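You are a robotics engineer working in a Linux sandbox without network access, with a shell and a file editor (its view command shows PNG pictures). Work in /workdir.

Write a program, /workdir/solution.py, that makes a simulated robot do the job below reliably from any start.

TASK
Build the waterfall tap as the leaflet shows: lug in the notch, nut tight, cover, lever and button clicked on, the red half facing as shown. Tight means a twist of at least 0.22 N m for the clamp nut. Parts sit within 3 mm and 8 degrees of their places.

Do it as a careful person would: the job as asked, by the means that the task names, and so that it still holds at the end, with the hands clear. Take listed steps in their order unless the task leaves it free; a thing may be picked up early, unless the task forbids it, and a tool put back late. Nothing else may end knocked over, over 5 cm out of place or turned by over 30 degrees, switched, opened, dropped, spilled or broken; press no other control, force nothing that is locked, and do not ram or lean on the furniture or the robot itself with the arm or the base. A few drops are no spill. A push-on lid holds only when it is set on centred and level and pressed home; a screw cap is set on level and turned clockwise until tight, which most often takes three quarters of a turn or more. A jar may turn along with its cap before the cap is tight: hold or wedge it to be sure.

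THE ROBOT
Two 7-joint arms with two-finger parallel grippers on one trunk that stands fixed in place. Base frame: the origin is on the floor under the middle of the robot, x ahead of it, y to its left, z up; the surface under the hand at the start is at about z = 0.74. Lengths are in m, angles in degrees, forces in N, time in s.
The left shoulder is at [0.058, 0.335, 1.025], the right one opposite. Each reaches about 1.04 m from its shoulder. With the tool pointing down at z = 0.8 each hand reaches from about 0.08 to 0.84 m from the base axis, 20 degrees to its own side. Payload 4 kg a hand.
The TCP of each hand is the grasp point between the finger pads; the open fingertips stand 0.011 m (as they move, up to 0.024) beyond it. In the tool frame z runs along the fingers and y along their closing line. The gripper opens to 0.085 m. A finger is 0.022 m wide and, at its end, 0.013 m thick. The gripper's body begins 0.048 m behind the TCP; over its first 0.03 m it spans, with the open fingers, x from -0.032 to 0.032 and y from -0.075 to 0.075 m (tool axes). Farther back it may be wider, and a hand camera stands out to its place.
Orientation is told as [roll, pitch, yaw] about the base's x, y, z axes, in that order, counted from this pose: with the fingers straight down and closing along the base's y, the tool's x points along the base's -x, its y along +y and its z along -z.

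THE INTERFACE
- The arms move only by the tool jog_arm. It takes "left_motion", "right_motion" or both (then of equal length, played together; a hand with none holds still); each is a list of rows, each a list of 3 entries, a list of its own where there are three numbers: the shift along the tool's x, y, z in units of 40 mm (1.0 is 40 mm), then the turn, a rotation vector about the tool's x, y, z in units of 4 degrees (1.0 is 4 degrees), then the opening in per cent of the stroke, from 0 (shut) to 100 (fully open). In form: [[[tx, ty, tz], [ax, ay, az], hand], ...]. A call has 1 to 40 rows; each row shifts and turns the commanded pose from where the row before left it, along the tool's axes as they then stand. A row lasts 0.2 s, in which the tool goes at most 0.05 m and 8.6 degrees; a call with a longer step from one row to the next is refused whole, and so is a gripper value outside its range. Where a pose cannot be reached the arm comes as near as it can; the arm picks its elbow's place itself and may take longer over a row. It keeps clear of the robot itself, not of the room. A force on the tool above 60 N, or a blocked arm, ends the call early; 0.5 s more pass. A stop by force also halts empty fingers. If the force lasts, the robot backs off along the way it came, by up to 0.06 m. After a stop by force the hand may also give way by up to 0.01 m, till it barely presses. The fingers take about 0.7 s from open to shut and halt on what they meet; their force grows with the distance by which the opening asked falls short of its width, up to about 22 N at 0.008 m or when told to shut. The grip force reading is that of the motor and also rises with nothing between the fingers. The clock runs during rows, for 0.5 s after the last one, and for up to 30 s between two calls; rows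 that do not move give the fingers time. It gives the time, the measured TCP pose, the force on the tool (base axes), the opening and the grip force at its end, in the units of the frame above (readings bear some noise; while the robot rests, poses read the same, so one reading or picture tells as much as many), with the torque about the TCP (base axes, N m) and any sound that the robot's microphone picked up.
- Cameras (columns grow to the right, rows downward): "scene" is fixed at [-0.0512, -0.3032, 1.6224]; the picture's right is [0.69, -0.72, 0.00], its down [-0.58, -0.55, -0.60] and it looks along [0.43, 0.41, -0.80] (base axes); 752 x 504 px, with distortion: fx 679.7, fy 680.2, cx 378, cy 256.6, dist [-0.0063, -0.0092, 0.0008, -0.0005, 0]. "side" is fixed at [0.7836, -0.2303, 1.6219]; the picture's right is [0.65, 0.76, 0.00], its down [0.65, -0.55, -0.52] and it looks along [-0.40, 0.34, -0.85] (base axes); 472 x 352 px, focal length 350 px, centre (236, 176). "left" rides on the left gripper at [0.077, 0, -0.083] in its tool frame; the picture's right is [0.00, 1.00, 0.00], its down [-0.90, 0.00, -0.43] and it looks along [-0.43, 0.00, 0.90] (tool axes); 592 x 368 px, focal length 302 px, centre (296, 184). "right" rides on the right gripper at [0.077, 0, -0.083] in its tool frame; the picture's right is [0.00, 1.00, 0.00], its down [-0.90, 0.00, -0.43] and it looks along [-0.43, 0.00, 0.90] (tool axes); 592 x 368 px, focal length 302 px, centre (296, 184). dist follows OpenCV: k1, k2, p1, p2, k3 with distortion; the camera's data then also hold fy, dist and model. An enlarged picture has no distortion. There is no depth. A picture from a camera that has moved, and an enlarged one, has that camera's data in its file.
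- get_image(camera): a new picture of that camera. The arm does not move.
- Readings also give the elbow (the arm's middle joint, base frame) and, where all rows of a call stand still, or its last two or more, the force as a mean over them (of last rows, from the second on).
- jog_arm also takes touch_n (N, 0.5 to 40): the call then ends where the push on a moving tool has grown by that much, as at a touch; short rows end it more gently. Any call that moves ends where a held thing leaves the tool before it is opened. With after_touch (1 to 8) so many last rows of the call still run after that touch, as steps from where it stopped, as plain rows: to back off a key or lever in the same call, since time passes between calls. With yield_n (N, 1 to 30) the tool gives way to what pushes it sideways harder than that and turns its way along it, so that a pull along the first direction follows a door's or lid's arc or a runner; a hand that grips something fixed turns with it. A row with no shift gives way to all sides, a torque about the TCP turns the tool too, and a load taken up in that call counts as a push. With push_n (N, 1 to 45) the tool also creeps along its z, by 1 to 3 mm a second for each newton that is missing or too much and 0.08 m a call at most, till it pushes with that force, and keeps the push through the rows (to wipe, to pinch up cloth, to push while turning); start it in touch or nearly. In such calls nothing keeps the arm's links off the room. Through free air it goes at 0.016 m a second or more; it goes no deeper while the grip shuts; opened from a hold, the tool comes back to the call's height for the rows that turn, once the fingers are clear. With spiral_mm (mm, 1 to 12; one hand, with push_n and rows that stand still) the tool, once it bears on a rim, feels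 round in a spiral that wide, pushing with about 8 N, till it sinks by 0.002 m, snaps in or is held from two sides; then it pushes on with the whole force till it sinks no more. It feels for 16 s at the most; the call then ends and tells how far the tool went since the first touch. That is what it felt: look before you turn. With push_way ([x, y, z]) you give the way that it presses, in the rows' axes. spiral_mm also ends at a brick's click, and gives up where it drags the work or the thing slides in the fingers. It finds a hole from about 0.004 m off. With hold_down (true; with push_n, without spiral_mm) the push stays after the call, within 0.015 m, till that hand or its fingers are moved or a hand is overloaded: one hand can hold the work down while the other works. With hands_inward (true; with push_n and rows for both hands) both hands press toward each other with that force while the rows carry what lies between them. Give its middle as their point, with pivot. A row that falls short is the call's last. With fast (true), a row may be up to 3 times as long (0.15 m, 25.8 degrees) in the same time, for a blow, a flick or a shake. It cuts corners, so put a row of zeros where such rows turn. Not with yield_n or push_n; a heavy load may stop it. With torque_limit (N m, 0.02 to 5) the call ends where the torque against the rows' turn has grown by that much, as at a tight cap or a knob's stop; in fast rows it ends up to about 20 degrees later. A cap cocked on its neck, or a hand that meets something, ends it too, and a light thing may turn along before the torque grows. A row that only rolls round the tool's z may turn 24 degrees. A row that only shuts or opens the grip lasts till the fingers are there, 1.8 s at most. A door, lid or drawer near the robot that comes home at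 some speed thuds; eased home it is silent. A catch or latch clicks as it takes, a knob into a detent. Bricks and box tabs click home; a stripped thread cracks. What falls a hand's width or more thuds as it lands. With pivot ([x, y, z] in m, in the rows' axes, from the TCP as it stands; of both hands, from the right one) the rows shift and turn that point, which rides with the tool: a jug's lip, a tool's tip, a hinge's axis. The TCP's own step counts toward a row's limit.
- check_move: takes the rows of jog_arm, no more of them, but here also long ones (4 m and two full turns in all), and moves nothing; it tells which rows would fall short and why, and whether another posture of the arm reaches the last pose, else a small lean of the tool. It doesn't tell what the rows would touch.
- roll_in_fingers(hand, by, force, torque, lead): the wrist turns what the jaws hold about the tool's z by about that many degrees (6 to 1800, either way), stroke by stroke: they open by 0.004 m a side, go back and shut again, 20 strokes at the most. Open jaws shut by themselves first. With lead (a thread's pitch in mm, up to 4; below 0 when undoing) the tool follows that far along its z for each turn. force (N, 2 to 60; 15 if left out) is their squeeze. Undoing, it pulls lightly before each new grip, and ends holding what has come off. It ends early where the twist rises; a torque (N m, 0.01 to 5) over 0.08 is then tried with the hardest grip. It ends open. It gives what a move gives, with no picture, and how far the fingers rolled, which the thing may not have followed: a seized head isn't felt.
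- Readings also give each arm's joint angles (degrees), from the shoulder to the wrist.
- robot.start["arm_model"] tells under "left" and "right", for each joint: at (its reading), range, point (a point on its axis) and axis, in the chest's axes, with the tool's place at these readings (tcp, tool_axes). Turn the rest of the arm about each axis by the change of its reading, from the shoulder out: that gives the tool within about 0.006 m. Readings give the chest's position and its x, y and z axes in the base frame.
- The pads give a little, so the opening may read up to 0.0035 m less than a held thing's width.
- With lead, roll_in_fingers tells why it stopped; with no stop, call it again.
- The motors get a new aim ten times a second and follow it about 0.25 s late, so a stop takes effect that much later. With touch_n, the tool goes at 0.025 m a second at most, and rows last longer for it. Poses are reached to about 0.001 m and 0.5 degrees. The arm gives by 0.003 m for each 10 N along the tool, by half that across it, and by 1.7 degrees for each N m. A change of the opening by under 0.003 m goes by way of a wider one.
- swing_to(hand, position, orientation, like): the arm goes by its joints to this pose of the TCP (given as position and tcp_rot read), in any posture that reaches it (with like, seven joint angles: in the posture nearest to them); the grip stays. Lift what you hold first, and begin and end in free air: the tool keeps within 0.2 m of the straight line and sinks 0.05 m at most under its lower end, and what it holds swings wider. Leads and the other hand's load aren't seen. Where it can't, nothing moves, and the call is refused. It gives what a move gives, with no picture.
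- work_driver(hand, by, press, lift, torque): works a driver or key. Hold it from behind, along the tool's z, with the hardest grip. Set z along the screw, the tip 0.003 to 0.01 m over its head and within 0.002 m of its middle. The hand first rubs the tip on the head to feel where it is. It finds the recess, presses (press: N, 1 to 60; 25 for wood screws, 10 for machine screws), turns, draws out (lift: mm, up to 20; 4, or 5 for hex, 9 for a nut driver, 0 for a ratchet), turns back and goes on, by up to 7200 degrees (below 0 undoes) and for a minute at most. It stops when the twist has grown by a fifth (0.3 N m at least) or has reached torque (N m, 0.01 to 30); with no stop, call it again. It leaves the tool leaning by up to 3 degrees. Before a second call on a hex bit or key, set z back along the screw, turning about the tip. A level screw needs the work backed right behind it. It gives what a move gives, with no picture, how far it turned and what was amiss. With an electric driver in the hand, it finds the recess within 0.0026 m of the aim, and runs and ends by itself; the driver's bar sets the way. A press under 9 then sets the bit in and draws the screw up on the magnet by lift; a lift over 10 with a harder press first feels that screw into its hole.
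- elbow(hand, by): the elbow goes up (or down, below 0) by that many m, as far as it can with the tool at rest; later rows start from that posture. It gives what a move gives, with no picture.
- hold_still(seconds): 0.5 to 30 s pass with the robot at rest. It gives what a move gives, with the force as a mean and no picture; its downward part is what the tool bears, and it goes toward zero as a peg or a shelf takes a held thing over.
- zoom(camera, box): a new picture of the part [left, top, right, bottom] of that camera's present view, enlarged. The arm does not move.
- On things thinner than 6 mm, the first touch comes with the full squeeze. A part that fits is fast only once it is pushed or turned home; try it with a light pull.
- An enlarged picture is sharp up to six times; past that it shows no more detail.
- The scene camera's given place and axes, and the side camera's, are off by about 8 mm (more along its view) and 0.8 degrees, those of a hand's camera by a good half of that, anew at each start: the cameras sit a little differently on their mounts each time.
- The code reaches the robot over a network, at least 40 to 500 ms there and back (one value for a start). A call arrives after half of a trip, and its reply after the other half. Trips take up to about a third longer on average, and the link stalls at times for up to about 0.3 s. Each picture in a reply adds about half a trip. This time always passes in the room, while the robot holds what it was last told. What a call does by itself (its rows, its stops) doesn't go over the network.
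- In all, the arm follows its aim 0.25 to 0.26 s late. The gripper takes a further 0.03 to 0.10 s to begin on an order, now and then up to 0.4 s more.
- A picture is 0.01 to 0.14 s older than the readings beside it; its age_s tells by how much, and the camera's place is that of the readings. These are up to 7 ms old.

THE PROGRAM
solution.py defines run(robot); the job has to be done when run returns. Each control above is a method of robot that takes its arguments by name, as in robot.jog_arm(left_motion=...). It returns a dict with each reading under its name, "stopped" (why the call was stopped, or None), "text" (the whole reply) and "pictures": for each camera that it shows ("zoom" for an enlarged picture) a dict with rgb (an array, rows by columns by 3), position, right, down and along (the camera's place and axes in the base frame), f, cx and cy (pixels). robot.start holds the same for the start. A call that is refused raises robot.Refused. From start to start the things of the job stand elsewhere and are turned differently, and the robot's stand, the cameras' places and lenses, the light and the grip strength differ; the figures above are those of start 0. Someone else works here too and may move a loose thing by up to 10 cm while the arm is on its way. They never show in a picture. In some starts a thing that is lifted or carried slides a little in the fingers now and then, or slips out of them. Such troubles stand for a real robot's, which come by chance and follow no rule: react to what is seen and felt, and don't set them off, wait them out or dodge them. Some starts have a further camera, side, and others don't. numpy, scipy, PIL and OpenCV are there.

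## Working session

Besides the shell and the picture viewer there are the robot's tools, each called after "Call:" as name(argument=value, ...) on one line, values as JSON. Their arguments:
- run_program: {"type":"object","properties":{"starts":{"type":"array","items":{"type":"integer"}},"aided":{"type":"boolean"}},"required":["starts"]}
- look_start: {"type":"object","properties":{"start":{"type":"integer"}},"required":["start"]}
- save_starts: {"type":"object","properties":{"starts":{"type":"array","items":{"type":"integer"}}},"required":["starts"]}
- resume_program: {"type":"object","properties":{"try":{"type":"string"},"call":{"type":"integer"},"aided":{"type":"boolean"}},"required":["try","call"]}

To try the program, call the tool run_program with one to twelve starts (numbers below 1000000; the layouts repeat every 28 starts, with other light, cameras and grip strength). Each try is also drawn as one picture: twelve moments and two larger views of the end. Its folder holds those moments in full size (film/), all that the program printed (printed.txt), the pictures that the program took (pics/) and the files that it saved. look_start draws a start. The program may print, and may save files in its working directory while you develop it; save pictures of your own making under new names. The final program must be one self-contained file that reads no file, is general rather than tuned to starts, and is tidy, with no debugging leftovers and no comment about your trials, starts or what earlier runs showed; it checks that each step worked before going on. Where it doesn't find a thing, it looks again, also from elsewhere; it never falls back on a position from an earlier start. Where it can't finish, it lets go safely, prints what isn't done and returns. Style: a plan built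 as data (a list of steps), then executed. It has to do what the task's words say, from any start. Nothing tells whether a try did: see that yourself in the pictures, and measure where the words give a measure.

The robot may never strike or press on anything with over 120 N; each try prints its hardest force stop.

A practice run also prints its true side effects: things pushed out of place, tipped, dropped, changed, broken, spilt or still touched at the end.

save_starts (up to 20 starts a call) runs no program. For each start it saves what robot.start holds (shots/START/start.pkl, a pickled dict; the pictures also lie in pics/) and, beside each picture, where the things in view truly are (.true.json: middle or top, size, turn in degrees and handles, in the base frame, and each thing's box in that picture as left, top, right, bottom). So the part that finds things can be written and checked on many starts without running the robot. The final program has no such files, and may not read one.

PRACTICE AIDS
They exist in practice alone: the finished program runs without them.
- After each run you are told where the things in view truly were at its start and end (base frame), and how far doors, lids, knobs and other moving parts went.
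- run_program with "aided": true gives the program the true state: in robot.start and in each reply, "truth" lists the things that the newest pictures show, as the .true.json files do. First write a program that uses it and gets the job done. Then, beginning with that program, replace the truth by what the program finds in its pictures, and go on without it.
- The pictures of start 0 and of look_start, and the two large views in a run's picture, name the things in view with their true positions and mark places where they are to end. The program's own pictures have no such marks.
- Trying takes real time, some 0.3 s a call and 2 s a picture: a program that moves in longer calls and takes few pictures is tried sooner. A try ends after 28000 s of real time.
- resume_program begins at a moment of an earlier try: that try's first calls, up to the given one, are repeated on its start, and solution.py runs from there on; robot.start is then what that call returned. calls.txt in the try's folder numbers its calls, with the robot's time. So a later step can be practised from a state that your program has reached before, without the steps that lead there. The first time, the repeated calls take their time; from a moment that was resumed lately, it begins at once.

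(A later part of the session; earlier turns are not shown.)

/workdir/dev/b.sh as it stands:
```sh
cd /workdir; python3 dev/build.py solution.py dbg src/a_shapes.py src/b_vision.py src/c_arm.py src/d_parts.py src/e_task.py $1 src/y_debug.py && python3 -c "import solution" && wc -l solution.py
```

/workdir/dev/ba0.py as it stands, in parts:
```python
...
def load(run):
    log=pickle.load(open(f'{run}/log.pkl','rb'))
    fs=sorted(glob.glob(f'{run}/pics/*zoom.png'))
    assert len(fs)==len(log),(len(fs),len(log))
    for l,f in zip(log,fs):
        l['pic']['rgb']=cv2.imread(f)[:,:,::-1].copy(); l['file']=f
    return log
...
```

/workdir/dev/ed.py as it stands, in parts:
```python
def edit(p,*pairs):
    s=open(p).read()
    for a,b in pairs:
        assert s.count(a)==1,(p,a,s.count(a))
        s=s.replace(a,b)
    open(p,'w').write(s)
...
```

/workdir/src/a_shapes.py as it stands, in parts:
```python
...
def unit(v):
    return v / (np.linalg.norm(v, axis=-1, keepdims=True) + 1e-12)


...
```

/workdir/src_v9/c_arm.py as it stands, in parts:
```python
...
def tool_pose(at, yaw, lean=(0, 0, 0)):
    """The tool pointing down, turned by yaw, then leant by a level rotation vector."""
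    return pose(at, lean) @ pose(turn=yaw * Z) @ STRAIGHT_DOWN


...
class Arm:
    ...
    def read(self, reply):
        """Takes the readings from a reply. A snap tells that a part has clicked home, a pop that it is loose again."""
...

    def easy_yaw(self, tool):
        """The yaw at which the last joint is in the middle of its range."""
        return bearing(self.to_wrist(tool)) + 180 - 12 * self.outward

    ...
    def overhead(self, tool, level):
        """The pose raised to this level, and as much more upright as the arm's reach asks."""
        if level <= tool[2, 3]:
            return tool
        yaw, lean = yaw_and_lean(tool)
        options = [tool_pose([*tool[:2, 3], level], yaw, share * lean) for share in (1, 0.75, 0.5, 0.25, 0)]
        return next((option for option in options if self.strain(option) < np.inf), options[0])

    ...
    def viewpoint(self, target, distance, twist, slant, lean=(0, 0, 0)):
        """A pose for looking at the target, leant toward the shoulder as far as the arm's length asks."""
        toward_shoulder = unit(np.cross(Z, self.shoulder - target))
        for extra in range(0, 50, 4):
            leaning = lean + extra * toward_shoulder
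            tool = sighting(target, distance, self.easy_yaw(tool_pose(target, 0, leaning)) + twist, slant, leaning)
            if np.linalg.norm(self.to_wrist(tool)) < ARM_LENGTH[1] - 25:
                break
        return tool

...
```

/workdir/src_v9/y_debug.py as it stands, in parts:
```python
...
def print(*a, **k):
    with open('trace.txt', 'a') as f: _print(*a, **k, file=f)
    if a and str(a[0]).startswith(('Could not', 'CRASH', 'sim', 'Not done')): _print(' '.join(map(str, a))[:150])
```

```bash
cd /workdir; grep -n "fell short\|out of reach\|REFUSED" runs/048_start23/trace.txt | cut -c1-420; echo; grep -n -A60 "MEND nut" runs/048_start23/trace.txt | cut -c1-230 | grep -v "find nut nut like 0\.[0-5]" | head -70
```

```text
108:Could not mend nut: the arm fell short
143:Could not lean cartridge: the arm fell short
161:Could not lean cartridge: the arm fell short
164:Could not mend cartridge: the arm fell short
166:Could not mend cartridge: the arm fell short
185:Could not mend cartridge: the arm fell short
196:Could not lean rod: the arm fell short

72:[878] MEND nut
73-[915] find nut nut like 0.75 [563.47 -56.99   0.  ] err [0.5 1.  1. ] yaw 173 tilt 157
74-[915] find nut nut like 0.68 [564.66 -55.01   8.03] err [1.7 3.  9. ] yaw 173 tilt 157
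75-[915] find nut nut like 0.74 [562.89 -56.56  16.1 ] err [-0.1  1.4 17.1] yaw -7 tilt 157
76-[915] find nut nut like 0.91 [562.75 -61.2   24.24] err [-0.3 -3.2 25.2] yaw -7 tilt 157
82-sim-test found nut 180 158 true 157
83-[915] plan nut left cost 4.84 open 60.60 leans 16 16 tcp [  1.3   1.3 -11.6] twists 11 11 len 658 658
84-[915] plan nut right cost 2.16 open 60.60 leans 0 0 tcp [-0.   0.  25.8] twists -31 -31 len 568 568
85-[915] plan nut right cost 2.78 open 60.60 leans 22 22 tcp [ 0.   0.  -9.8] twists -59 -59 len 528 528
86-[915] plan nut left cost 3.06 open 60.60 leans 0 0 tcp [-0.   0.  25.8] twists -9 -9 len 691 691
87-[915] handover nut 187 cost 8.18 giver right room 8.17 postures [-11.  50.   0.  95. -81.  97. -17.] [  13.   50.    0.   94. -101.   82.   58.] leans [90, 90]
88-[952] pick nut nut like 0.95 [562.64 -61.59  24.24] err [-0.4 -3.6 25.2] yaw -7 tilt 157
89-GAP 0.3 44.6 (0, 12)
90-Could not mend nut: the fingers missed the nut
91:[973] MEND nut
92-[1014] find nut nut like 0.72 [ 595.61 -147.44    0.  ] err [ 2.6 -0.4  0. ] yaw 178 tilt 180
93-[1014] find nut nut like 0.97 [ 592.48 -147.39   16.1 ] err [-0.5 -0.4 16.1] yaw -2 tilt 180
98-sim-test found nut 180 180 true 180
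99-[1014] plan nut left cost 4.77 open 60.60 leans 12 12 tcp [  1.3   1.3 -11.6] twists 9 9 len 655 655
100-[1014] plan nut right cost 2.16 open 60.60 leans 0 0 tcp [-0.   0.  25.8] twists -31 -31 len 568 568
101-[1014] plan nut right cost 2.63 open 60.60 leans 0 0 tcp [ 0.   0.  -9.8] twists 59 59 len 567 567
102-[1014] plan nut left cost 3.06 open 60.60 leans 0 0 tcp [-0.   0.  25.8] twists -9 -9 len 691 691
103-[1014] handover nut 187 cost 8.02 giver right room 8.17 postures [-11.  50.   0.  95. -81.  97. -17.] [  13.   50.    0.   94. -101.   82.   58.] leans [90, 90]
104-[1038] pick nut nut like 0.97 [ 592.73 -147.22   16.1 ] err [-0.3 -0.2 16.1] yaw -2 tilt 180
105-[1080]   meeting taker [  3.6  49.5  -2.   96.2 -93.1  86.2  70.7] [ 0.2 -0.5 -0.8] 60.80 [-1.46 -1.19 -0.79] giver [-21.2  51.3 -14.3  93.9 -73.9  88.2  -7. ] 43.90 err [ 0.3 -8.2 30.6] yaw -90 tilt 90 (stale)
106-[1095]   meeting taker [ 10.4  50.4  -3.5  93.6 -98.6  80.7  69.9] [-1.1  0.8  0.1] 44.60 [-0.13 -0.19 -0.56] giver [-21.2  51.3 -14.3  93.9 -73.9  88.2  -7. ] 43.90 err [ 0.3 -8.2 30.6] yaw -90 tilt 90 (stale)
107-    [1131] set down nut l [ 595.2 -100.3   26.1] F[0.2 0.4 2.4] gap 44.0 | row 15 (left hand): touch | 
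108-Could not mend nut: the arm fell short
109:[1140] MEND nut
110-[1145]   elbow left 14.24 [220.4 158.3 634.7] [ 49.3  33.4  42.5  76.2 -20.2  62.8   8.5] [228.1 185.6 643.3] [ 42.4  31.2  29.6  75.8 -11.3  61.2   2.1] [-2.23 -1.08 -1.3 ] None
111-[1190] find nut nut like 0.96 [ 594.48 -100.56    0.  ] err [-0.5 -0.6  0. ] yaw -107 tilt 0
117-sim-test found nut 0 0 true 0
118-sim-test mended nut 0 true 0
119-[1190] plan lever left cost 2.68 open 60.00 leans 0 0 tcp [-0.   0.  26.9] twists -30 -30 len 657 657
120-[1190] plan lever right cost 2.49 open 60.00 leans 0 0 tcp [  0.    0.  -11.9] twists 60 60 len 574 574
121-[1190] plan lever right cost 2.54 open 60.00 leans 0 0 tcp [ 0.  -0.  26.9] twists 55 55 len 471 471
122-[1190] plan lever left cost 2.41 open 60.00 leans 0 0 tcp [  0.    0.  -11.9] twists -9 -9 len 537 537
123-[1190] handover lever None
124-Could not plan lever
125-[1190] MEND lever
126-sim-test found lever 0 0 true 0
127-sim-test mended lever 0 true 0
128-[1190] plan cartridge right cost 4.06 open 37.00 leans 0 0 tcp [ 0.  -0.  68.2] twists -55 58 len 701 593
129-[1214] pick cartridge cartridge like 0.67 [683.14 -29.16   0.  ] err [-1.4  0.2  0. ] yaw -0 tilt 0
130-    [1236] pick cartridge r [684.6 -29.2 155. ] F[-0.5 -0.5 -0.1] gap 0.1 | row 8 (right hand): the held thing left the tool | 
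131-Could not lean cartridge: stopped in row 8 (right hand): the held thing left the tool; the commanded pose is now the measured one
132-[1283] find cartridge cartridge like 0.07 [678.47  -3.3    0.  ] err [ -7.8 -27.8   9. ] yaw 81 tilt 90
133-[1283] find cartridge cartridge like 0.48 [686.68 -10.11  15.  ] err [  0.4 -34.6  24. ] yaw -8 tilt 90
134-[1283] find cartridge cartridge like 0.79 [689.92  -9.97  15.  ] err [  3.7 -34.5  24. ] yaw -0 tilt 90
135-[1283] find cartridge cartridge like 0.27 [686.32  47.13  15.  ] err [ 0.1 22.6 24. ] yaw 169 tilt 90
136-[1283] find cartridge cartridge like 0.48 [683.34  32.84  15.  ] err [-2.9  8.3 24. ] yaw 180 tilt 90
137-[1283] plan cartridge left cost 6.60 open 46.00 leans 0 0 tcp [-13.6   0.   17. ] twists -42 -42 len 711 711
138-[1283] plan cartridge right cost 2.20 open 37.00 leans 0 0 tcp [-0.   0.  68.2] twists 57 57 len 580 580
139-[1283] plan cartridge right cost 6.45 open 46.00 leans 12 12 tcp [-13.8   0.   12.3] twists 64 64 len 696 696
140-[1283] plan cartridge left cost 2.18 open 37.00 leans 0 0 tcp [-0.   0.  68.2] twists -44 -44 len 569 569
141-[1283] handover cartridge 646 cost 11.31 giver right room 16.00 postures [ -5.  33.   0.  89. -53.  74. 107.] [ 20.  35.   0.  80. -58.  59.  57.] leans [51, 51]
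142-[1325] pick cartridge cartridge like 0.77 [689.96 -10.16  15.  ] err [  3.7 -34.7  24. ] yaw 0 tilt 90
143-Could not lean cartridge: the arm fell short
144-    [1365] set down cartridge r [687.2   1.6  28.7] F[ 0.4 -1.3  0.1] gap 29.8 | row 13 (right hand): touch | 
145-[1420] find cartridge cartridge like 0.08 [368.15  72.24   0.  ] err [-317.1   47.7    9. ] yaw 35 tilt 90
146-[1420] find cartridge cartridge like 0.08 [356.88  17.68  15.  ] err [-328.4   -6.8   24. ] yaw -16 tilt 90
147-[1420] find cartridge cartridge like 0.10 [355.21  17.99  15.  ] err [-330.    -6.5   24. ] yaw -6 tilt 90
148-[1420] find cartridge cartridge like 0.07 [361.73  68.73  15.  ] err [-323.5   44.2   24. ] yaw 160 tilt 90
149-[1420] find cartridge cartridge like 0.05 [335.77  88.58  15.  ] err [-349.5   64.1   24. ] yaw -143 tilt 90
150-[1442] find cartridge cartridge like 0.09 [691.81   9.09   0.  ] err [  6.6 -15.4   9. ] yaw -52 tilt 90
151-[1442] find cartridge cartridge like 0.39 [680.94 -10.56  15.  ] err [ -4.3 -35.1  24. ] yaw -9 tilt 90
152-[1442] find cartridge cartridge like 0.73 [689.19  -9.99  15.  ] err [  4.  -34.5  24. ] yaw 0 tilt 90
153-[1442] find cartridge cartridge like 0.31 [686.86  46.59  15.  ] err [ 1.6 22.1 24. ] yaw 168 tilt 90
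154-[1442] find cartridge cartridge like 0.46 [682.31  32.84  15.  ] err [-2.9  8.3 24. ] yaw -180 tilt 90
155-[1442] plan cartridge left cost 6.53 open 46.00 leans 0 0 tcp [-13.6   0.   17. ] twists -41 -41 len 710 710
```

```bash
cd /workdir; grep -A14 "MEND lever" runs/048_start9/trace.txt | cut -c1-200; grep -A12 "MEND cover" runs/048_start23/trace.txt | cut -c1-200;  grep -A30 "MEND rod" runs/048_start23/trace.txt | cut -c1-200 | head -40
```

```text
[462] MEND lever
[509] find lever lever like 0.55 [535.3   14.93   0.  ] err [ 3.7 -3.6  5. ] yaw -3 tilt 22
[509] find lever lever like 0.51 [532.95  16.95  24.1 ] err [ 1.4 -1.6 29.1] yaw -2 tilt 22
[509] find lever lever like 0.49 [534.36  17.45  28.96] err [ 2.8 -1.1 34. ] yaw -2 tilt 22
[509] find lever lever like 0.27 [500.23   0.98  22.  ] err [-31.3 -17.6  27. ] yaw 134 tilt 22
[509] find lever lever like 0.28 [501.11  -1.76  29.83] err [-30.4 -20.3  34.8] yaw 139 tilt 22
[509] find lever lever like 0.18 [489.5  -23.79  22.  ] err [-42.1 -42.3  27. ] yaw -135 tilt 22
[509] find lever lever like 0.20 [491.66 -23.29  35.33] err [-39.9 -41.8  40.3] yaw -148 tilt 22
[509] find lever lever like 0.31 [543.51  11.1   22.  ] err [12.  -7.5 27. ] yaw 3 tilt 22
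[509] find lever lever like 0.27 [538.55   8.21  21.98] err [  7.  -10.3  27. ] yaw 1 tilt 22
[509] find lever lever like 0.29 [509.25  -9.87  22.  ] err [-22.3 -28.4  27. ] yaw 93 tilt 22
[509] find lever lever like 0.33 [508.97 -10.81  34.38] err [-22.6 -29.4  39.4] yaw 94 tilt 22
[509] find lever lever like 0.27 [504.14 -35.95  22.  ] err [-27.4 -54.5  27. ] yaw 134 tilt 22
[509] find lever lever like 0.22 [505.08 -37.98  28.99] err [-26.5 -56.5  34. ] yaw 149 tilt 22
[509] find lever lever like 0.28 [531.24 -10.64  22.  ] err [ -0.3 -29.2  27. ] yaw -56 tilt 22
[431] MEND cover
[475] find cover cover like 0.45 [574.53  99.55   0.  ] err [ 2.5 -3.4  7. ] yaw 43 tilt 154
[475] find cover cover like 0.51 [573.71 101.8    7.39] err [ 1.7 -1.2 14.4] yaw 43 tilt 154
[475] find cover cover like 0.44 [570.19 105.12  24.7 ] err [-1.8  2.1 31.7] yaw -137 tilt 154
[475] find cover cover like 0.53 [571.67 107.11  24.94] err [-0.3  4.1 31.9] yaw -137 tilt 154
[475] find cover cover like 0.33 [576.07  94.89  25.3 ] err [ 4.1 -8.1 32.3] yaw 115 tilt 154
[475] find cover cover like 0.31 [575.98  84.66  25.3 ] err [  4.  -18.3  32.3] yaw 143 tilt 154
[475] find cover cover like 0.29 [574.71 118.75  25.3 ] err [ 2.7 15.8 32.3] yaw -53 tilt 154
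[475] find cover cover like 0.37 [573.13 108.94  25.3 ] err [ 1.1  5.9 32.3] yaw -45 tilt 154
sim-test found cover 0 18 true 154
[475] plan cover left cost 2.50 open 66.00 leans 18 0 tcp [ 0.  -0.  24.9] twists -19 -33 len 539 557
[498] pick cover cover like 0.46 [574.92 100.99   7.39] err [ 2.9 -2.  14.4] yaw 43 tilt 154
    [539] set down cover l [594.5 189.6  23. ] F[-0.5 -0.3  0.6] gap 49.8 | row 15 (left hand): touch | 
[1841] MEND rod
[1895] find stand stand like 0.76 [564.16 277.86   0.  ] err [-0.8 -0.1  0. ] yaw 161 tilt 0
[1895] find stand rod like 0.17 [564.16 277.58   4.  ] err [ 30.2 160.6  10. ] yaw -88 tilt 77
[1910] find rod rod like 0.22 [672.24 -23.39   2.98] err [ 138.2 -140.4    9. ] yaw 0 tilt 77
[1910] find rod rod like 0.23 [704.01 -13.39   2.98] err [ 170.  -130.4    9. ] yaw 9 tilt 77
[1910] find rod rod like 0.21 [674.95  53.65   2.98] err [141.  -63.4   9. ] yaw 179 tilt 77
[1910] find rod rod like 0.23 [688.16  58.45   2.98] err [154.2 -58.6   9. ] yaw -164 tilt 77
[1921] find rod rod like 0.24 [671.27 -22.28   2.98] err [ 137.3 -139.3    9. ] yaw -2 tilt 77
[1921] find rod rod like 0.29 [682.64 -21.7    2.98] err [ 148.6 -138.7    9. ] yaw 13 tilt 77
[1921] find rod rod like 0.23 [677.32  56.37   2.98] err [143.3 -60.6   9. ] yaw -180 tilt 77
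[1921] find rod rod like 0.32 [667.41  56.75   2.98] err [133.4 -60.3   9. ] yaw -167 tilt 77
[1932] find rod rod like 0.19 [671.75 -22.66   2.98] err [ 137.8 -139.7    9. ] yaw -4 tilt 77
[1932] find rod rod like 0.18 [707.91 -28.73   2.98] err [ 173.9 -145.7    9. ] yaw 10 tilt 77
[1932] find rod rod like 0.18 [698.88  61.03   2.98] err [164.9 -56.    9. ] yaw -179 tilt 77
[1932] find rod rod like 0.23 [688.32  55.32   2.98] err [154.3 -61.7   9. ] yaw -163 tilt 77
[1949] find rod rod like 0.34 [522.4  -38.68  16.48] err [ -11.6 -155.7   22.5] yaw -88 tilt 77
[1949] find rod rod like 0.34 [598.82 -39.17  16.48] err [  64.8 -156.2   22.5] yaw 90 tilt 77
[1949] find rod rod like 0.34 [598.9  -38.61  16.48] err [  64.9 -155.6   22.5] yaw 92 tilt 77
[1949] find rod rod like 0.33 [522.5  -38.43  16.48] err [ -11.5 -155.4   22.5] yaw -89 tilt 77
[1974] find rod rod like 0.33 [523.73 -38.74  16.48] err [ -10.3 -155.7   22.5] yaw -86 tilt 77
[1974] find rod rod like 0.31 [599.51 -38.82  16.48] err [  65.5 -155.8   22.5] yaw 90 tilt 77
[1974] find rod rod like 0.32 [599.09 -37.16  16.48] err [  65.1 -154.2   22.5] yaw 92 tilt 77
[1974] find rod rod like 0.21 [529.36  -4.02  16.48] err [  -4.6 -121.    22.5] yaw -109 tilt 77
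[1992] find rod rod like 0.16 [485.58  29.31  16.48] err [-48.4 -87.7  22.5] yaw -69 tilt 77
[1992] find rod rod like 0.14 [580.28  48.65  16.48] err [ 46.3 -68.4  22.5] yaw 89 tilt 77
[1992] find rod rod like 0.30 [577.45  60.58  16.48] err [ 43.5 -56.4  22.5] yaw 111 tilt 77
[1992] find rod rod like 0.15 [511.12 106.92  16.48] err [-22.9 -10.1  22.5] yaw -177 tilt 77
[2004]   seated rod like [0.3  0.15] fit [-0.27 -0.11 -2.13] [-0.07  0.75  0.  ] goal vs truth err [ 62.4 -97.4  20.5] yaw 92 tilt 77
[2048] find stand stand like 0.74 [564.02 277.64   0.  ] err [-1.  -0.4  0. ] yaw 161 tilt 0
[2048] find stand rod like 0.16 [563.98 277.23   4.  ] err [ 30.  160.2  10. ] yaw -88 tilt 77
[2062] find rod rod like 0.23 [672.18 -22.39   2.98] err [ 138.2 -139.4    9. ] yaw -0 tilt 77
--
[2294] MEND rod
[2334] find stand stand like 0.75 [564.07 277.56   0.  ] err [-0.9 -0.4  0. ] yaw 161 tilt 0
[2334] find stand rod like 0.18 [564.06 277.25   4.  ] err [ 30.1 160.3  10. ] yaw -88 tilt 77
[2352] find rod rod like 0.22 [670.88 -16.42   2.98] err [ 136.9 -133.4    9. ] yaw -1 tilt 77
[2352] find rod rod like 0.24 [673.96 -17.44   2.98] err [ 140.  -134.4    9. ] yaw 7 tilt 77
[2352] find rod rod like 0.20 [672.5   57.16   2.98] err [138.5 -59.8   9. ] yaw -180 tilt 77
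[2352] find rod rod like 0.27 [667.84  54.97   2.98] err [133.8 -62.    9. ] yaw -168 tilt 77
[2366] find rod rod like 0.16 [696.59 -31.81   2.98] err [ 162.6 -148.8    9. ] yaw -1 tilt 77
```

```bash
cd /workdir; sed -n 155,200p runs/048_start23/trace.txt | grep -v "like 0\.[0-5]" | cut -c1-210; python3 - <<'E'
import pickle,numpy as np
D=pickle.load(open('runs/048_start23/log.pkl','rb'))
for a,b in ((1095,1146),(1325,1352),(1455,1560),(1600,1720)):
    for e in D['elbow']:
        if a<=e[0]<=b: print(e[0],e[1][0],np.round(e[3]).astype(int).tolist(),e[4],e[5])
    print()
E
```

```text
[1442] plan cartridge left cost 6.53 open 46.00 leans 0 0 tcp [-13.6   0.   17. ] twists -41 -41 len 710 710
[1442] plan cartridge right cost 2.20 open 37.00 leans 0 0 tcp [-0.   0.  68.2] twists 57 57 len 580 580
[1442] plan cartridge right cost 7.68 open 46.00 leans 12 12 tcp [-13.8   0.   12.3] twists -116 -116 len 696 696
[1442] plan cartridge left cost 2.18 open 37.00 leans 0 0 tcp [-0.   0.  68.2] twists -44 -44 len 569 569
[1442] handover cartridge 722 cost 11.34 giver left room 14.00 postures [ 22.  26.   0. 103. -78.  32. -48.] [  4.  19.   0. 109. -71.  46.   2.] leans [52, 52]
[1482] pick cartridge cartridge like 0.82 [689.86  -9.46  15.  ] err [  4.6 -34.   24. ] yaw 0 tilt 90
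Could not lean cartridge: the arm fell short
    [1522] set down cartridge l [687.1   9.1  28.5] F[-0.4  0.2  0.9] gap 29.4 | row 15 (left hand): touch | 
[1526] MEND cartridge
Could not mend cartridge: the arm fell short
[1535] MEND cartridge
Could not mend cartridge: the arm fell short
[1543] MEND cartridge
[1605] find cartridge cartridge like 0.72 [689.31  -8.47  15.  ] err [  3.1 -34.   24. ] yaw -0 tilt 90
sim-test found cartridge 90 90 true 90
[1605] plan cartridge left cost 7.74 open 46.00 leans 0 0 tcp [-13.6   0.   17. ] twists 139 139 len 709 709
[1605] plan cartridge right cost 2.11 open 37.00 leans 0 0 tcp [-0.   0.  68.2] twists -33 -33 len 536 536
[1605] plan cartridge right cost 7.74 open 46.00 leans 12 12 tcp [-13.8   0.   12.3] twists -116 -116 len 696 696
[1605] plan cartridge left cost 2.05 open 37.00 leans 0 0 tcp [-0.   0.  68.2] twists -55 -55 len 504 504
[1605] handover cartridge 673 cost 12.02 giver right room 16.02 postures [ -7.  26.   0. 107. -73.  58. -31.] [ 25.  27.   0. 101. -84.  35.  60.] leans [57, 57]
[1638] pick cartridge cartridge like 0.79 [689.17  -8.18  15.  ] err [  2.9 -33.7  24. ] yaw 0 tilt 90
Could not mend cartridge: the arm fell short
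    [1679] set down cartridge r [686.9   3.3  28.6] F[0.  1.1 0.7] gap 30.0 | row 14 (right hand): touch | 
[1683] plan rod left cost 3.50 open 30.00 leans 2 2 tcp [  0.   -0.  101.5] twists -41 -41 len 535 535
[1683] plan rod right cost 2.91 open 22.00 leans 3 3 tcp [-14.5   0.   55. ] twists 29 29 len 661 661
[1683] plan rod right cost 4.72 open 30.00 leans 3 3 tcp [-20.5   0.   77. ] twists 3 3 len 588 588
[1683] plan rod right cost 3.34 open 22.00 leans 3 3 tcp [-14.5   0.   29. ] twists 28 28 len 681 681
[1683] plan rod right cost 5.83 open 30.00 leans 24 24 tcp [ -5.6  -5.6 103.8] twists -18 -18 len 668 668
[1683] plan rod left cost 2.58 open 22.00 leans 3 3 tcp [-14.5   0.   55. ] twists -77 -77 len 523 523
[1683] plan rod left cost 4.85 open 30.00 leans 3 3 tcp [-20.5   0.   77. ] twists -80 -80 len 524 524
[1683] plan rod left cost 3.33 open 22.00 leans 3 3 tcp [-14.5   0.   29. ] twists -8 -8 len 664 664
[1683] handover rod 95 cost 8.80 giver left room 9.00 postures [ 24.  20.   0. 103. -70.  33.   1.] [  4.  19.   0. 109. -71.  46. -43.] leans [52, 52]
Could not lean rod: the arm fell short
[1704] plan rod left cost 3.50 open 30.00 leans 2 2 tcp [  0.   -0.  101.5] twists -41 -41 len 535 535
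[1704] plan rod right cost 2.91 open 22.00 leans 3 3 tcp [-14.5   0.   55. ] twists 29 29 len 661 661
[1704] plan rod right cost 4.72 open 30.00 leans 3 3 tcp [-20.5   0.   77. ] twists 3 3 len 588 588
[1704] plan rod right cost 3.34 open 22.00 leans 3 3 tcp [-14.5   0.   29. ] twists 28 28 len 681 681
1096.4 r [-21, 51, -14, 94, -74, 88, -7] [ 555. -128.  301.] -60
1099.5 r [-27, 53, -12, 90, -69, 95, -9] [ 556. -197.  299.] -53
1100.9 r [-28, 40, -7, 97, -61, 91, -11] [ 505. -223.  302.] -50
1102.2 r [-27, 28, -3, 102, -51, 87, -15] [ 457. -248.  302.] -48
1103.4 r [-26, 16, 0, 107, -40, 82, -20] [ 407. -274.  299.] -48
1104.6 r [-22, 5, 1, 110, -28, 79, -28] [ 357. -298.  301.] -50
1105.7 r [-19, -5, -2, 114, -15, 76, -39] [ 309. -325.  301.] -57
1107.5 r [-18, -14, -8, 119, -2, 75, -50] [ 258. -351.  300.] -68
1108.9 l [15, 44, 2, 90, -88, 71, 64] [562. -93. 286.] 4
1110.3 l [22, 40, 8, 84, -74, 64, 56] [568. -94. 270.] -1
1111.7 l [31, 40, 15, 73, -57, 64, 44] [575. -95. 255.] -3
1113.0 l [39, 45, 23, 60, -43, 72, 35] [583. -97. 240.] -6
1114.3 l [44, 53, 27, 40, -31, 85, 29] [588. -99. 226.] -7
1117.2 l [47, 67, 29, 41, -28, 77, 32] [ 594. -101.   66.] -9
1119.4 l [47, 68, 29, 43, -28, 74, 32] [ 592. -101.   42.] -9
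1120.9 l [47, 68, 29, 42, -28, 74, 32] [ 594. -100.   42.] -9
1122.5 l [47, 68, 28, 42, -28, 74, 32] [596. -99.  42.] -9
1124.0 l [47, 68, 28, 42, -28, 74, 32] [ 594. -100.   42.] -9
1125.6 l [47, 68, 28, 42, -28, 74, 32] [ 594. -100.   41.] -9
1127.1 l [47, 68, 28, 42, -28, 74, 32] [ 595. -100.   42.] -9
1131.0 l [47, 69, 28, 42, -28, 73, 32] [ 595. -100.   26.] -9
1132.2 l [47, 69, 28, 42, -28, 73, 32] [ 595. -100.   26.] -9
1135.3 l [46, 64, 28, 37, -25, 83, 30] [ 595. -101.  112.] -9
1137.9 l [39, 67, 27, 2, -27, 110, 22] [595. -99. 244.] -9
1139.1 l [39, 67, 27, 2, -27, 110, 22] [596. -99. 243.] -9
1140.1 l [39, 67, 27, 2, -27, 111, 22] [594. -98. 249.] -9
1143.2 l [49, 33, 42, 76, -20, 63, 8] [609. 110. 273.] 21
1144.7 l [42, 31, 30, 76, -11, 61, 2] [609. 110. 273.] 21

1330.2 r [20, 69, -10, 37, -3, 71, 77] [689.   2.  45.] 64
1332.3 r [20, 70, -10, 38, -2, 69, 77] [688.   1.  29.] 64
1333.9 r [20, 70, -10, 38, -2, 69, 77] [688.   3.  29.] 64
1335.5 r [20, 70, -10, 38, -2, 69, 77] [689.   2.  28.] 64
1337.1 r [20, 70, -10, 38, -2, 69, 77] [688.   1.  30.] 64
1338.7 r [20, 70, -10, 38, -2, 69, 77] [688.   2.  30.] 64
1340.2 r [20, 70, -10, 39, -2, 69, 77] [688.   2.  29.] 64
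1341.6 r [20, 70, -10, 39, -2, 69, 77] [688.   2.  29.] 64
1343.8 r [20, 69, -10, 38, -2, 70, 77] [687.   3.  44.] 64
1346.2 r [19, 65, -10, 35, -2, 78, 77] [689. -12. 111.] 65
1348.4 r [21, 68, -10, 2, -2, 107, 74] [689. -16. 249.] 65
1349.4 r [21, 68, -10, 2, -2, 107, 74] [689. -16. 249.] 65

1475.4 r [-18, -14, -9, 119, -2, 74, 108] [ 262. -349.  299.] 90
1480.5 l [28, 70, 8, 12, -8, 98, 55] [688.   7. 160.] -41
1482.3 l [29, 68, 8, 25, -7, 87, 56] [685.   6. 112.] -41
1487.3 l [29, 72, 8, 30, -7, 78, 56] [688.   7.  44.] -41
1489.4 l [29, 72, 7, 31, -7, 77, 56] [688.   7.  28.] -41
1491.0 l [29, 72, 7, 32, -7, 77, 56] [687.   7.  29.] -41
1492.5 l [29, 72, 7, 32, -7, 76, 56] [687.   8.  28.] -41
1494.1 l [29, 72, 7, 31, -7, 77, 56] [688.   7.  29.] -41
1495.6 l [29, 72, 7, 32, -7, 76, 56] [686.   7.  29.] -41
1497.3 l [29, 72, 7, 32, -7, 77, 56] [687.   7.  28.] -41
1498.6 l [29, 72, 7, 32, -7, 77, 56] [687.   7.  29.] -41
1500.8 l [29, 71, 7, 31, -7, 78, 56] [687.   7.  44.] -41
1503.1 l [28, 69, 7, 24, -6, 88, 55] [687.   7. 115.] -41
1505.1 l [27, 72, 8, 2, -7, 106, 54] [687.  12. 195.] -41
1506.1 l [27, 72, 8, 2, -7, 106, 54] [687.  12. 194.] -41
1508.4 l [29, 71, 6, 28, -6, 81, 55] [687.   2.  62.] -41
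1510.5 l [29, 72, 6, 30, -6, 79, 55] [687.   2.  42.] -41
1512.1 l [29, 71, 6, 31, -6, 79, 56] [686.   6.  46.] -41
1513.7 l [29, 71, 6, 31, -6, 78, 56] [687.   7.  45.] -41
1515.3 l [29, 71, 6, 31, -6, 78, 56] [687.   7.  45.] -41
1516.6 l [29, 72, 6, 30, -6, 79, 56] [688.   7.  45.] -41
1518.2 l [28, 71, 6, 31, -6, 78, 56] [687.   8.  45.] -41
1521.9 l [28, 72, 6, 32, -6, 76, 56] [687.   9.  28.] -42
1523.1 l [28, 72, 6, 32, -6, 76, 56] [687.   9.  28.] -42
1526.2 l [28, 69, 6, 24, -5, 88, 55] [688.   8. 115.] -42
1528.6 l [27, 73, 6, 1, -5, 106, 54] [688.   7. 182.] -42
1529.8 l [27, 73, 6, 1, -5, 106, 54] [688.   7. 182.] -42
1531.1 l [27, 72, 6, 1, -6, 106, 54] [687.   9. 193.] -42
1532.3 r [-18, -14, -9, 119, -2, 74, 108] [ 262. -349.  299.] 90
1535.1 r [-18, -16, -8, 107, -2, 88, 108] [ 261. -350.  369.] 90
1536.4 l [27, 71, 7, 2, -7, 106, 54] [686.   9. 202.] -42
1537.5 l [27, 71, 7, 2, -6, 106, 54] [686.   9. 202.] -42
1539.0 l [27, 70, 8, 2, -8, 107, 54] [684.  10. 211.] -41
1540.2 r [-18, -16, -8, 107, -2, 88, 108] [ 261. -350.  369.] 90
1543.0 r [-17, -15, -7, 94, -2, 100, 108] [ 262. -349.  439.] 90
1547.7 l [9, 34, -23, 71, 22, 64, -9] [637. 136. 269.] 9
1549.9 l [6, 24, -17, 85, 18, 52, -29] [617. 191. 284.] 30
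1554.1 r [-1, 14, -26, 90, 14, 62, -1] [ 522. -203.  324.] -5
1556.3 r [10, 27, -19, 82, 22, 54, -35] [ 620. -151.  282.] -34

1600.0 r [30, 55, 0, 44, 0, 74, 72] [665.  18. 176.] 60
1604.9 r [37, 55, 23, 44, -20, 76, -39] [667.  13. 177.] -60
1636.3 r [27, 63, 26, 29, -35, 89, -96] [689. -10. 164.] -115
1638.1 r [28, 65, 25, 35, -35, 82, -93] [691.  -9. 113.] -115
1643.6 r [30, 70, 26, 39, -38, 75, -91] [688.   4.  44.] -116
1645.8 r [30, 71, 26, 39, -38, 73, -91] [688.   4.  28.] -116
1647.3 r [30, 70, 26, 40, -38, 73, -91] [687.   4.  29.] -116
1648.7 r [30, 70, 26, 39, -38, 73, -91] [688.   3.  30.] -116
1650.3 r [30, 70, 26, 40, -38, 73, -91] [687.   4.  29.] -116
1651.7 r [30, 70, 26, 40, -38, 73, -91] [687.   4.  29.] -116
1653.0 r [30, 71, 26, 39, -38, 73, -91] [687.   5.  28.] -116
1654.4 r [30, 71, 26, 39, -38, 73, -91] [687.   5.  29.] -116
1656.6 r [30, 70, 26, 39, -37, 75, -91] [687.   4.  44.] -116
1659.0 r [29, 65, 26, 36, -36, 82, -93] [689.  -9. 113.] -115
1661.4 r [22, 68, 25, 2, -36, 107, -106] [689.  -8. 244.] -116
1662.4 r [22, 68, 25, 2, -36, 107, -106] [689.  -8. 244.] -116
1665.4 r [30, 67, 23, 39, -35, 76, -93] [684.   5.  66.] -116
1667.5 r [30, 69, 23, 40, -35, 74, -92] [685.   4.  46.] -116
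1669.1 r [29, 69, 23, 39, -35, 74, -92] [687.   5.  44.] -116
1670.7 r [29, 69, 23, 39, -35, 74, -92] [687.   5.  44.] -116
1672.2 r [29, 69, 23, 38, -35, 74, -92] [688.   5.  45.] -116
1673.8 r [29, 69, 23, 38, -35, 74, -92] [688.   4.  45.] -116
1675.4 r [29, 69, 23, 38, -35, 74, -92] [688.   4.  45.] -116
1679.0 r [29, 70, 23, 40, -35, 72, -92] [687.   3.  29.] -116
1680.2 r [29, 70, 23, 39, -35, 73, -92] [688.   4.  29.] -116
1683.3 r [28, 65, 23, 35, -33, 82, -94] [690. -12. 114.] -115
1700.9 r [22, 68, 26, 2, -39, 108, -106] [687. -10. 248.] -115
1702.2 r [22, 68, 26, 2, -39, 108, -106] [687. -10. 248.] -115
1703.5 r [22, 67, 27, 2, -39, 108, -106] [686. -13. 257.] -115
```

```bash
cd /workdir; export OMP_NUM_THREADS=1 OPENBLAS_NUM_THREADS=1; cat > /tmp/e4.py <<'E'
exec(open('dev/ed.py').read())
edit('src/c_arm.py',
('''        """The pose raised to this level, and as much more upright as the arm's reach asks."""
''','''        """The pose raised to this level, as much more upright or leant toward the shoulder as the arm's reach asks."""
'''),
('''        options = [tool_pose([*tool[:2, 3], level], yaw, share * lean) for share in (1, 0.75, 0.5, 0.25, 0)]
''','''        leans = [share * lean for share in (1, 0.75, 0.5, 0.25, 0)]
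        leans += [lean + extra * self.toward_shoulder(tool[:3, 3]) for extra in range(6, 40, 6)]
        options = [tool_pose([*tool[:2, 3], level], yaw, leaning) for leaning in leans]
'''),
('''        toward_shoulder = unit(np.cross(Z, self.shoulder - target))
        for extra in range(0, 50, 4):
            leaning = lean + extra * toward_shoulder
''','''        for extra in range(0, 50, 4):
            leaning = lean + extra * self.toward_shoulder(target)
'''),
('''    def easy_yaw(self, tool):
''','''    def toward_shoulder(self, at):
        """The axis about which a tool at this place leans toward the shoulder."""
        return unit(np.cross(Z, self.shoulder - at))

    def easy_yaw(self, tool):
'''))
E
python3 /tmp/e4.py
grep -n "rod like 0\.[4-9]\|rod like 0\.3[6-9]\|plan rod\|GAP\|found rod\|pick rod" runs/048_start23/trace.txt | tail -32 | cut -c1-200
python3 - <<'E'
import pickle,numpy as np
for r in ('048_start9','048_start23'):
    D=pickle.load(open(f'runs/{r}/log.pkl','rb'))
    print(r,[(i,l['tag'],round(l['time'])) for i,l in enumerate(D['log']) if l['tag'].startswith(('set down','find')) and l['time']>250 and l['name']=='zoom'][:70])
E
```

```text
198:[1704] plan rod right cost 2.91 open 22.00 leans 3 3 tcp [-14.5   0.   55. ] twists 29 29 len 661 661
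199:[1704] plan rod right cost 4.72 open 30.00 leans 3 3 tcp [-20.5   0.   77. ] twists 3 3 len 588 588
200:[1704] plan rod right cost 3.34 open 22.00 leans 3 3 tcp [-14.5   0.   29. ] twists 28 28 len 681 681
201:[1704] plan rod right cost 5.83 open 30.00 leans 24 24 tcp [ -5.6  -5.6 103.8] twists -18 -18 len 668 668
202:[1704] plan rod left cost 2.58 open 22.00 leans 3 3 tcp [-14.5   0.   55. ] twists -77 -77 len 523 523
203:[1704] plan rod left cost 4.85 open 30.00 leans 3 3 tcp [-20.5   0.   77. ] twists -80 -80 len 524 524
204:[1704] plan rod left cost 3.33 open 22.00 leans 3 3 tcp [-14.5   0.   29. ] twists -8 -8 len 664 664
206:[1730] pick rod rod like 0.71 [564.89 277.8    4.01] err [-1.1  0.8  0. ] yaw 161 tilt 2
256:[2105] find rod rod like 0.37 [511.3   79.41  16.48] err [-22.7 -37.6  22.5] yaw -177 tilt 77
276:[2240] find rod rod like 0.39 [612.76 -40.89  16.48] err [  78.8 -157.9   22.5] yaw 2 tilt 77
277:[2240] find rod rod like 0.39 [612.75 -40.88  16.48] err [  78.8 -157.9   22.5] yaw 2 tilt 77
278:[2240] find rod rod like 0.40 [613.33  49.2   16.48] err [ 79.3 -67.8  22.5] yaw 180 tilt 77
279:[2240] find rod rod like 0.40 [613.02  49.31  16.48] err [ 79.  -67.7  22.5] yaw -178 tilt 77
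280:sim-test found rod 90 87 true 77
281:[2240] plan rod right cost 15.99 open 22.00 leans 35 35 tcp [-23.5   0.   67.7] twists 63 77 len 570 692
282:[2274] pick rod rod like 0.51 [611.77  49.65  16.48] err [ 77.8 -67.3  22.5] yaw -178 tilt 77
283:GAP 0.1 6 (44, 66)
300:[2402] find rod rod like 0.39 [612.66 -40.75  16.48] err [  78.7 -157.7   22.5] yaw 2 tilt 77
301:[2402] find rod rod like 0.39 [612.66 -40.75  16.48] err [  78.7 -157.7   22.5] yaw 2 tilt 77
302:[2402] find rod rod like 0.40 [613.24  49.38  16.48] err [ 79.2 -67.6  22.5] yaw 180 tilt 77
303:[2402] find rod rod like 0.40 [612.83  50.99  16.48] err [ 78.8 -66.   22.5] yaw -178 tilt 77
304:sim-test found rod 90 87 true 77
305:[2402] plan rod right cost 19.08 open 22.00 leans 35 35 tcp [-23.5   0.   67.7] twists 61 44 len 562 596
306:[2434] pick rod rod like 0.53 [614.04  49.85  16.48] err [ 80.  -67.2  22.5] yaw 179 tilt 77
307:GAP 0.0 6 (44, 66)
329:[2598] find rod rod like 0.40 [612.48 -38.99  16.48] err [  78.5 -156.    22.5] yaw 2 tilt 77
330:[2598] find rod rod like 0.37 [613.2   50.88  16.48] err [ 79.2 -66.1  22.5] yaw 180 tilt 77
331:[2598] find rod rod like 0.39 [612.55  50.96  16.48] err [ 78.5 -66.   22.5] yaw -178 tilt 77
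332:sim-test found rod 90 87 true 77
333:[2598] plan rod right cost 14.29 open 22.00 leans 27 27 tcp [-23.9   0.   20. ] twists -120 -51 len 581 651
335:[2627] pick rod rod like 0.50 [611.79 -39.57  16.48] err [  77.8 -156.6   22.5] yaw 2 tilt 77
336:GAP 0.0 6 (18, 40)
048_start9 [(33, 'set down nut', 276), (34, 'set down nut', 281), (39, 'find nut', 309), (40, 'find nut', 321), (42, 'set down nut', 389), (43, 'set down nut', 399), (45, 'set down lever', 458), (46, 'set down lever', 462), (51, 'find lever', 504), (52, 'find lever', 509), (54, 'set down cover', 592), (55, 'set down cover', 596), (60, 'find cover', 625), (61, 'find cover', 630), (63, 'set down cover', 701), (64, 'set down cover', 705), (68, 'set down cartridge', 821), (69, 'set down cartridge', 826), (74, 'find cartridge', 854), (75, 'find cartridge', 858), (76, 'find cartridge', 871), (77, 'find cartridge', 875), (81, 'set down cartridge', 998), (82, 'set down cartridge', 1003), (86, 'set down comb', 1109), (87, 'set down comb', 1113), (92, 'find comb', 1146), (93, 'find comb', 1156), (95, 'set down cartridge', 1231), (96, 'set down cartridge', 1236), (100, 'set down comb', 1353), (101, 'set down comb', 1358)]
048_start23 [(28, 'find button', 257), (29, 'find button', 261), (30, 'find comb', 277), (31, 'find comb', 289), (35, 'set down cover', 426), (36, 'set down cover', 431), (41, 'find cover', 463), (42, 'find cover', 475), (44, 'set down cover', 546), (45, 'set down cover', 558), (49, 'set down cover', 704), (50, 'set down cover', 716), (54, 'set down nut', 866), (55, 'set down nut', 878), (60, 'find nut', 909), (61, 'find nut', 915), (67, 'find nut', 1009), (68, 'find nut', 1014), (76, 'find nut', 1177), (77, 'find nut', 1190), (83, 'find cartridge', 1278), (84, 'find cartridge', 1283), (90, 'find cartridge',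 1408), (91, 'find cartridge', 1420), (92, 'find cartridge', 1438), (93, 'find cartridge', 1442), (99, 'find cartridge', 1578), (100, 'find cartridge', 1589), (101, 'find cartridge', 1600), (102, 'find cartridge', 1605), (107, 'set down rod', 1828), (108, 'set down rod', 1841), (113, 'find stand', 1883), (114, 'find stand', 1895), (115, 'find rod', 1905), (116, 'find rod', 1910), (117, 'find rod', 1916), (118, 'find rod', 1921), (119, 'find rod', 1928), (120, 'find rod', 1932), (121, 'find rod', 1944), (122, 'find rod', 1949), (123, 'find rod', 1962), (124, 'find rod', 1974), (125, 'find rod', 1987), (126, 'find rod', 1992), (133, 'find stand', 2036), (134, 'find stand', 2048), (135, 'find rod', 2058), (136, 'find rod', 2062), (137, 'find rod', 2070), (138, 'find rod', 2076), (139, 'find rod', 2083), (140, 'find rod', 2088), (141, 'find rod', 2100), (142, 'find rod', 2105), (143, 'find rod', 2118), (144, 'find rod', 2123), (151, 'find stand', 2170), (152, 'find stand', 2175), (153, 'find rod', 2186), (154, 'find rod', 2192), (155, 'find rod', 2201), (156, 'find rod', 2206), (157, 'find rod', 2222), (158, 'find rod', 2226), (159, 'find rod', 2235), (160, 'find rod', 2240), (166, 'find stand', 2329), (167, 'find stand', 2334)]
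```

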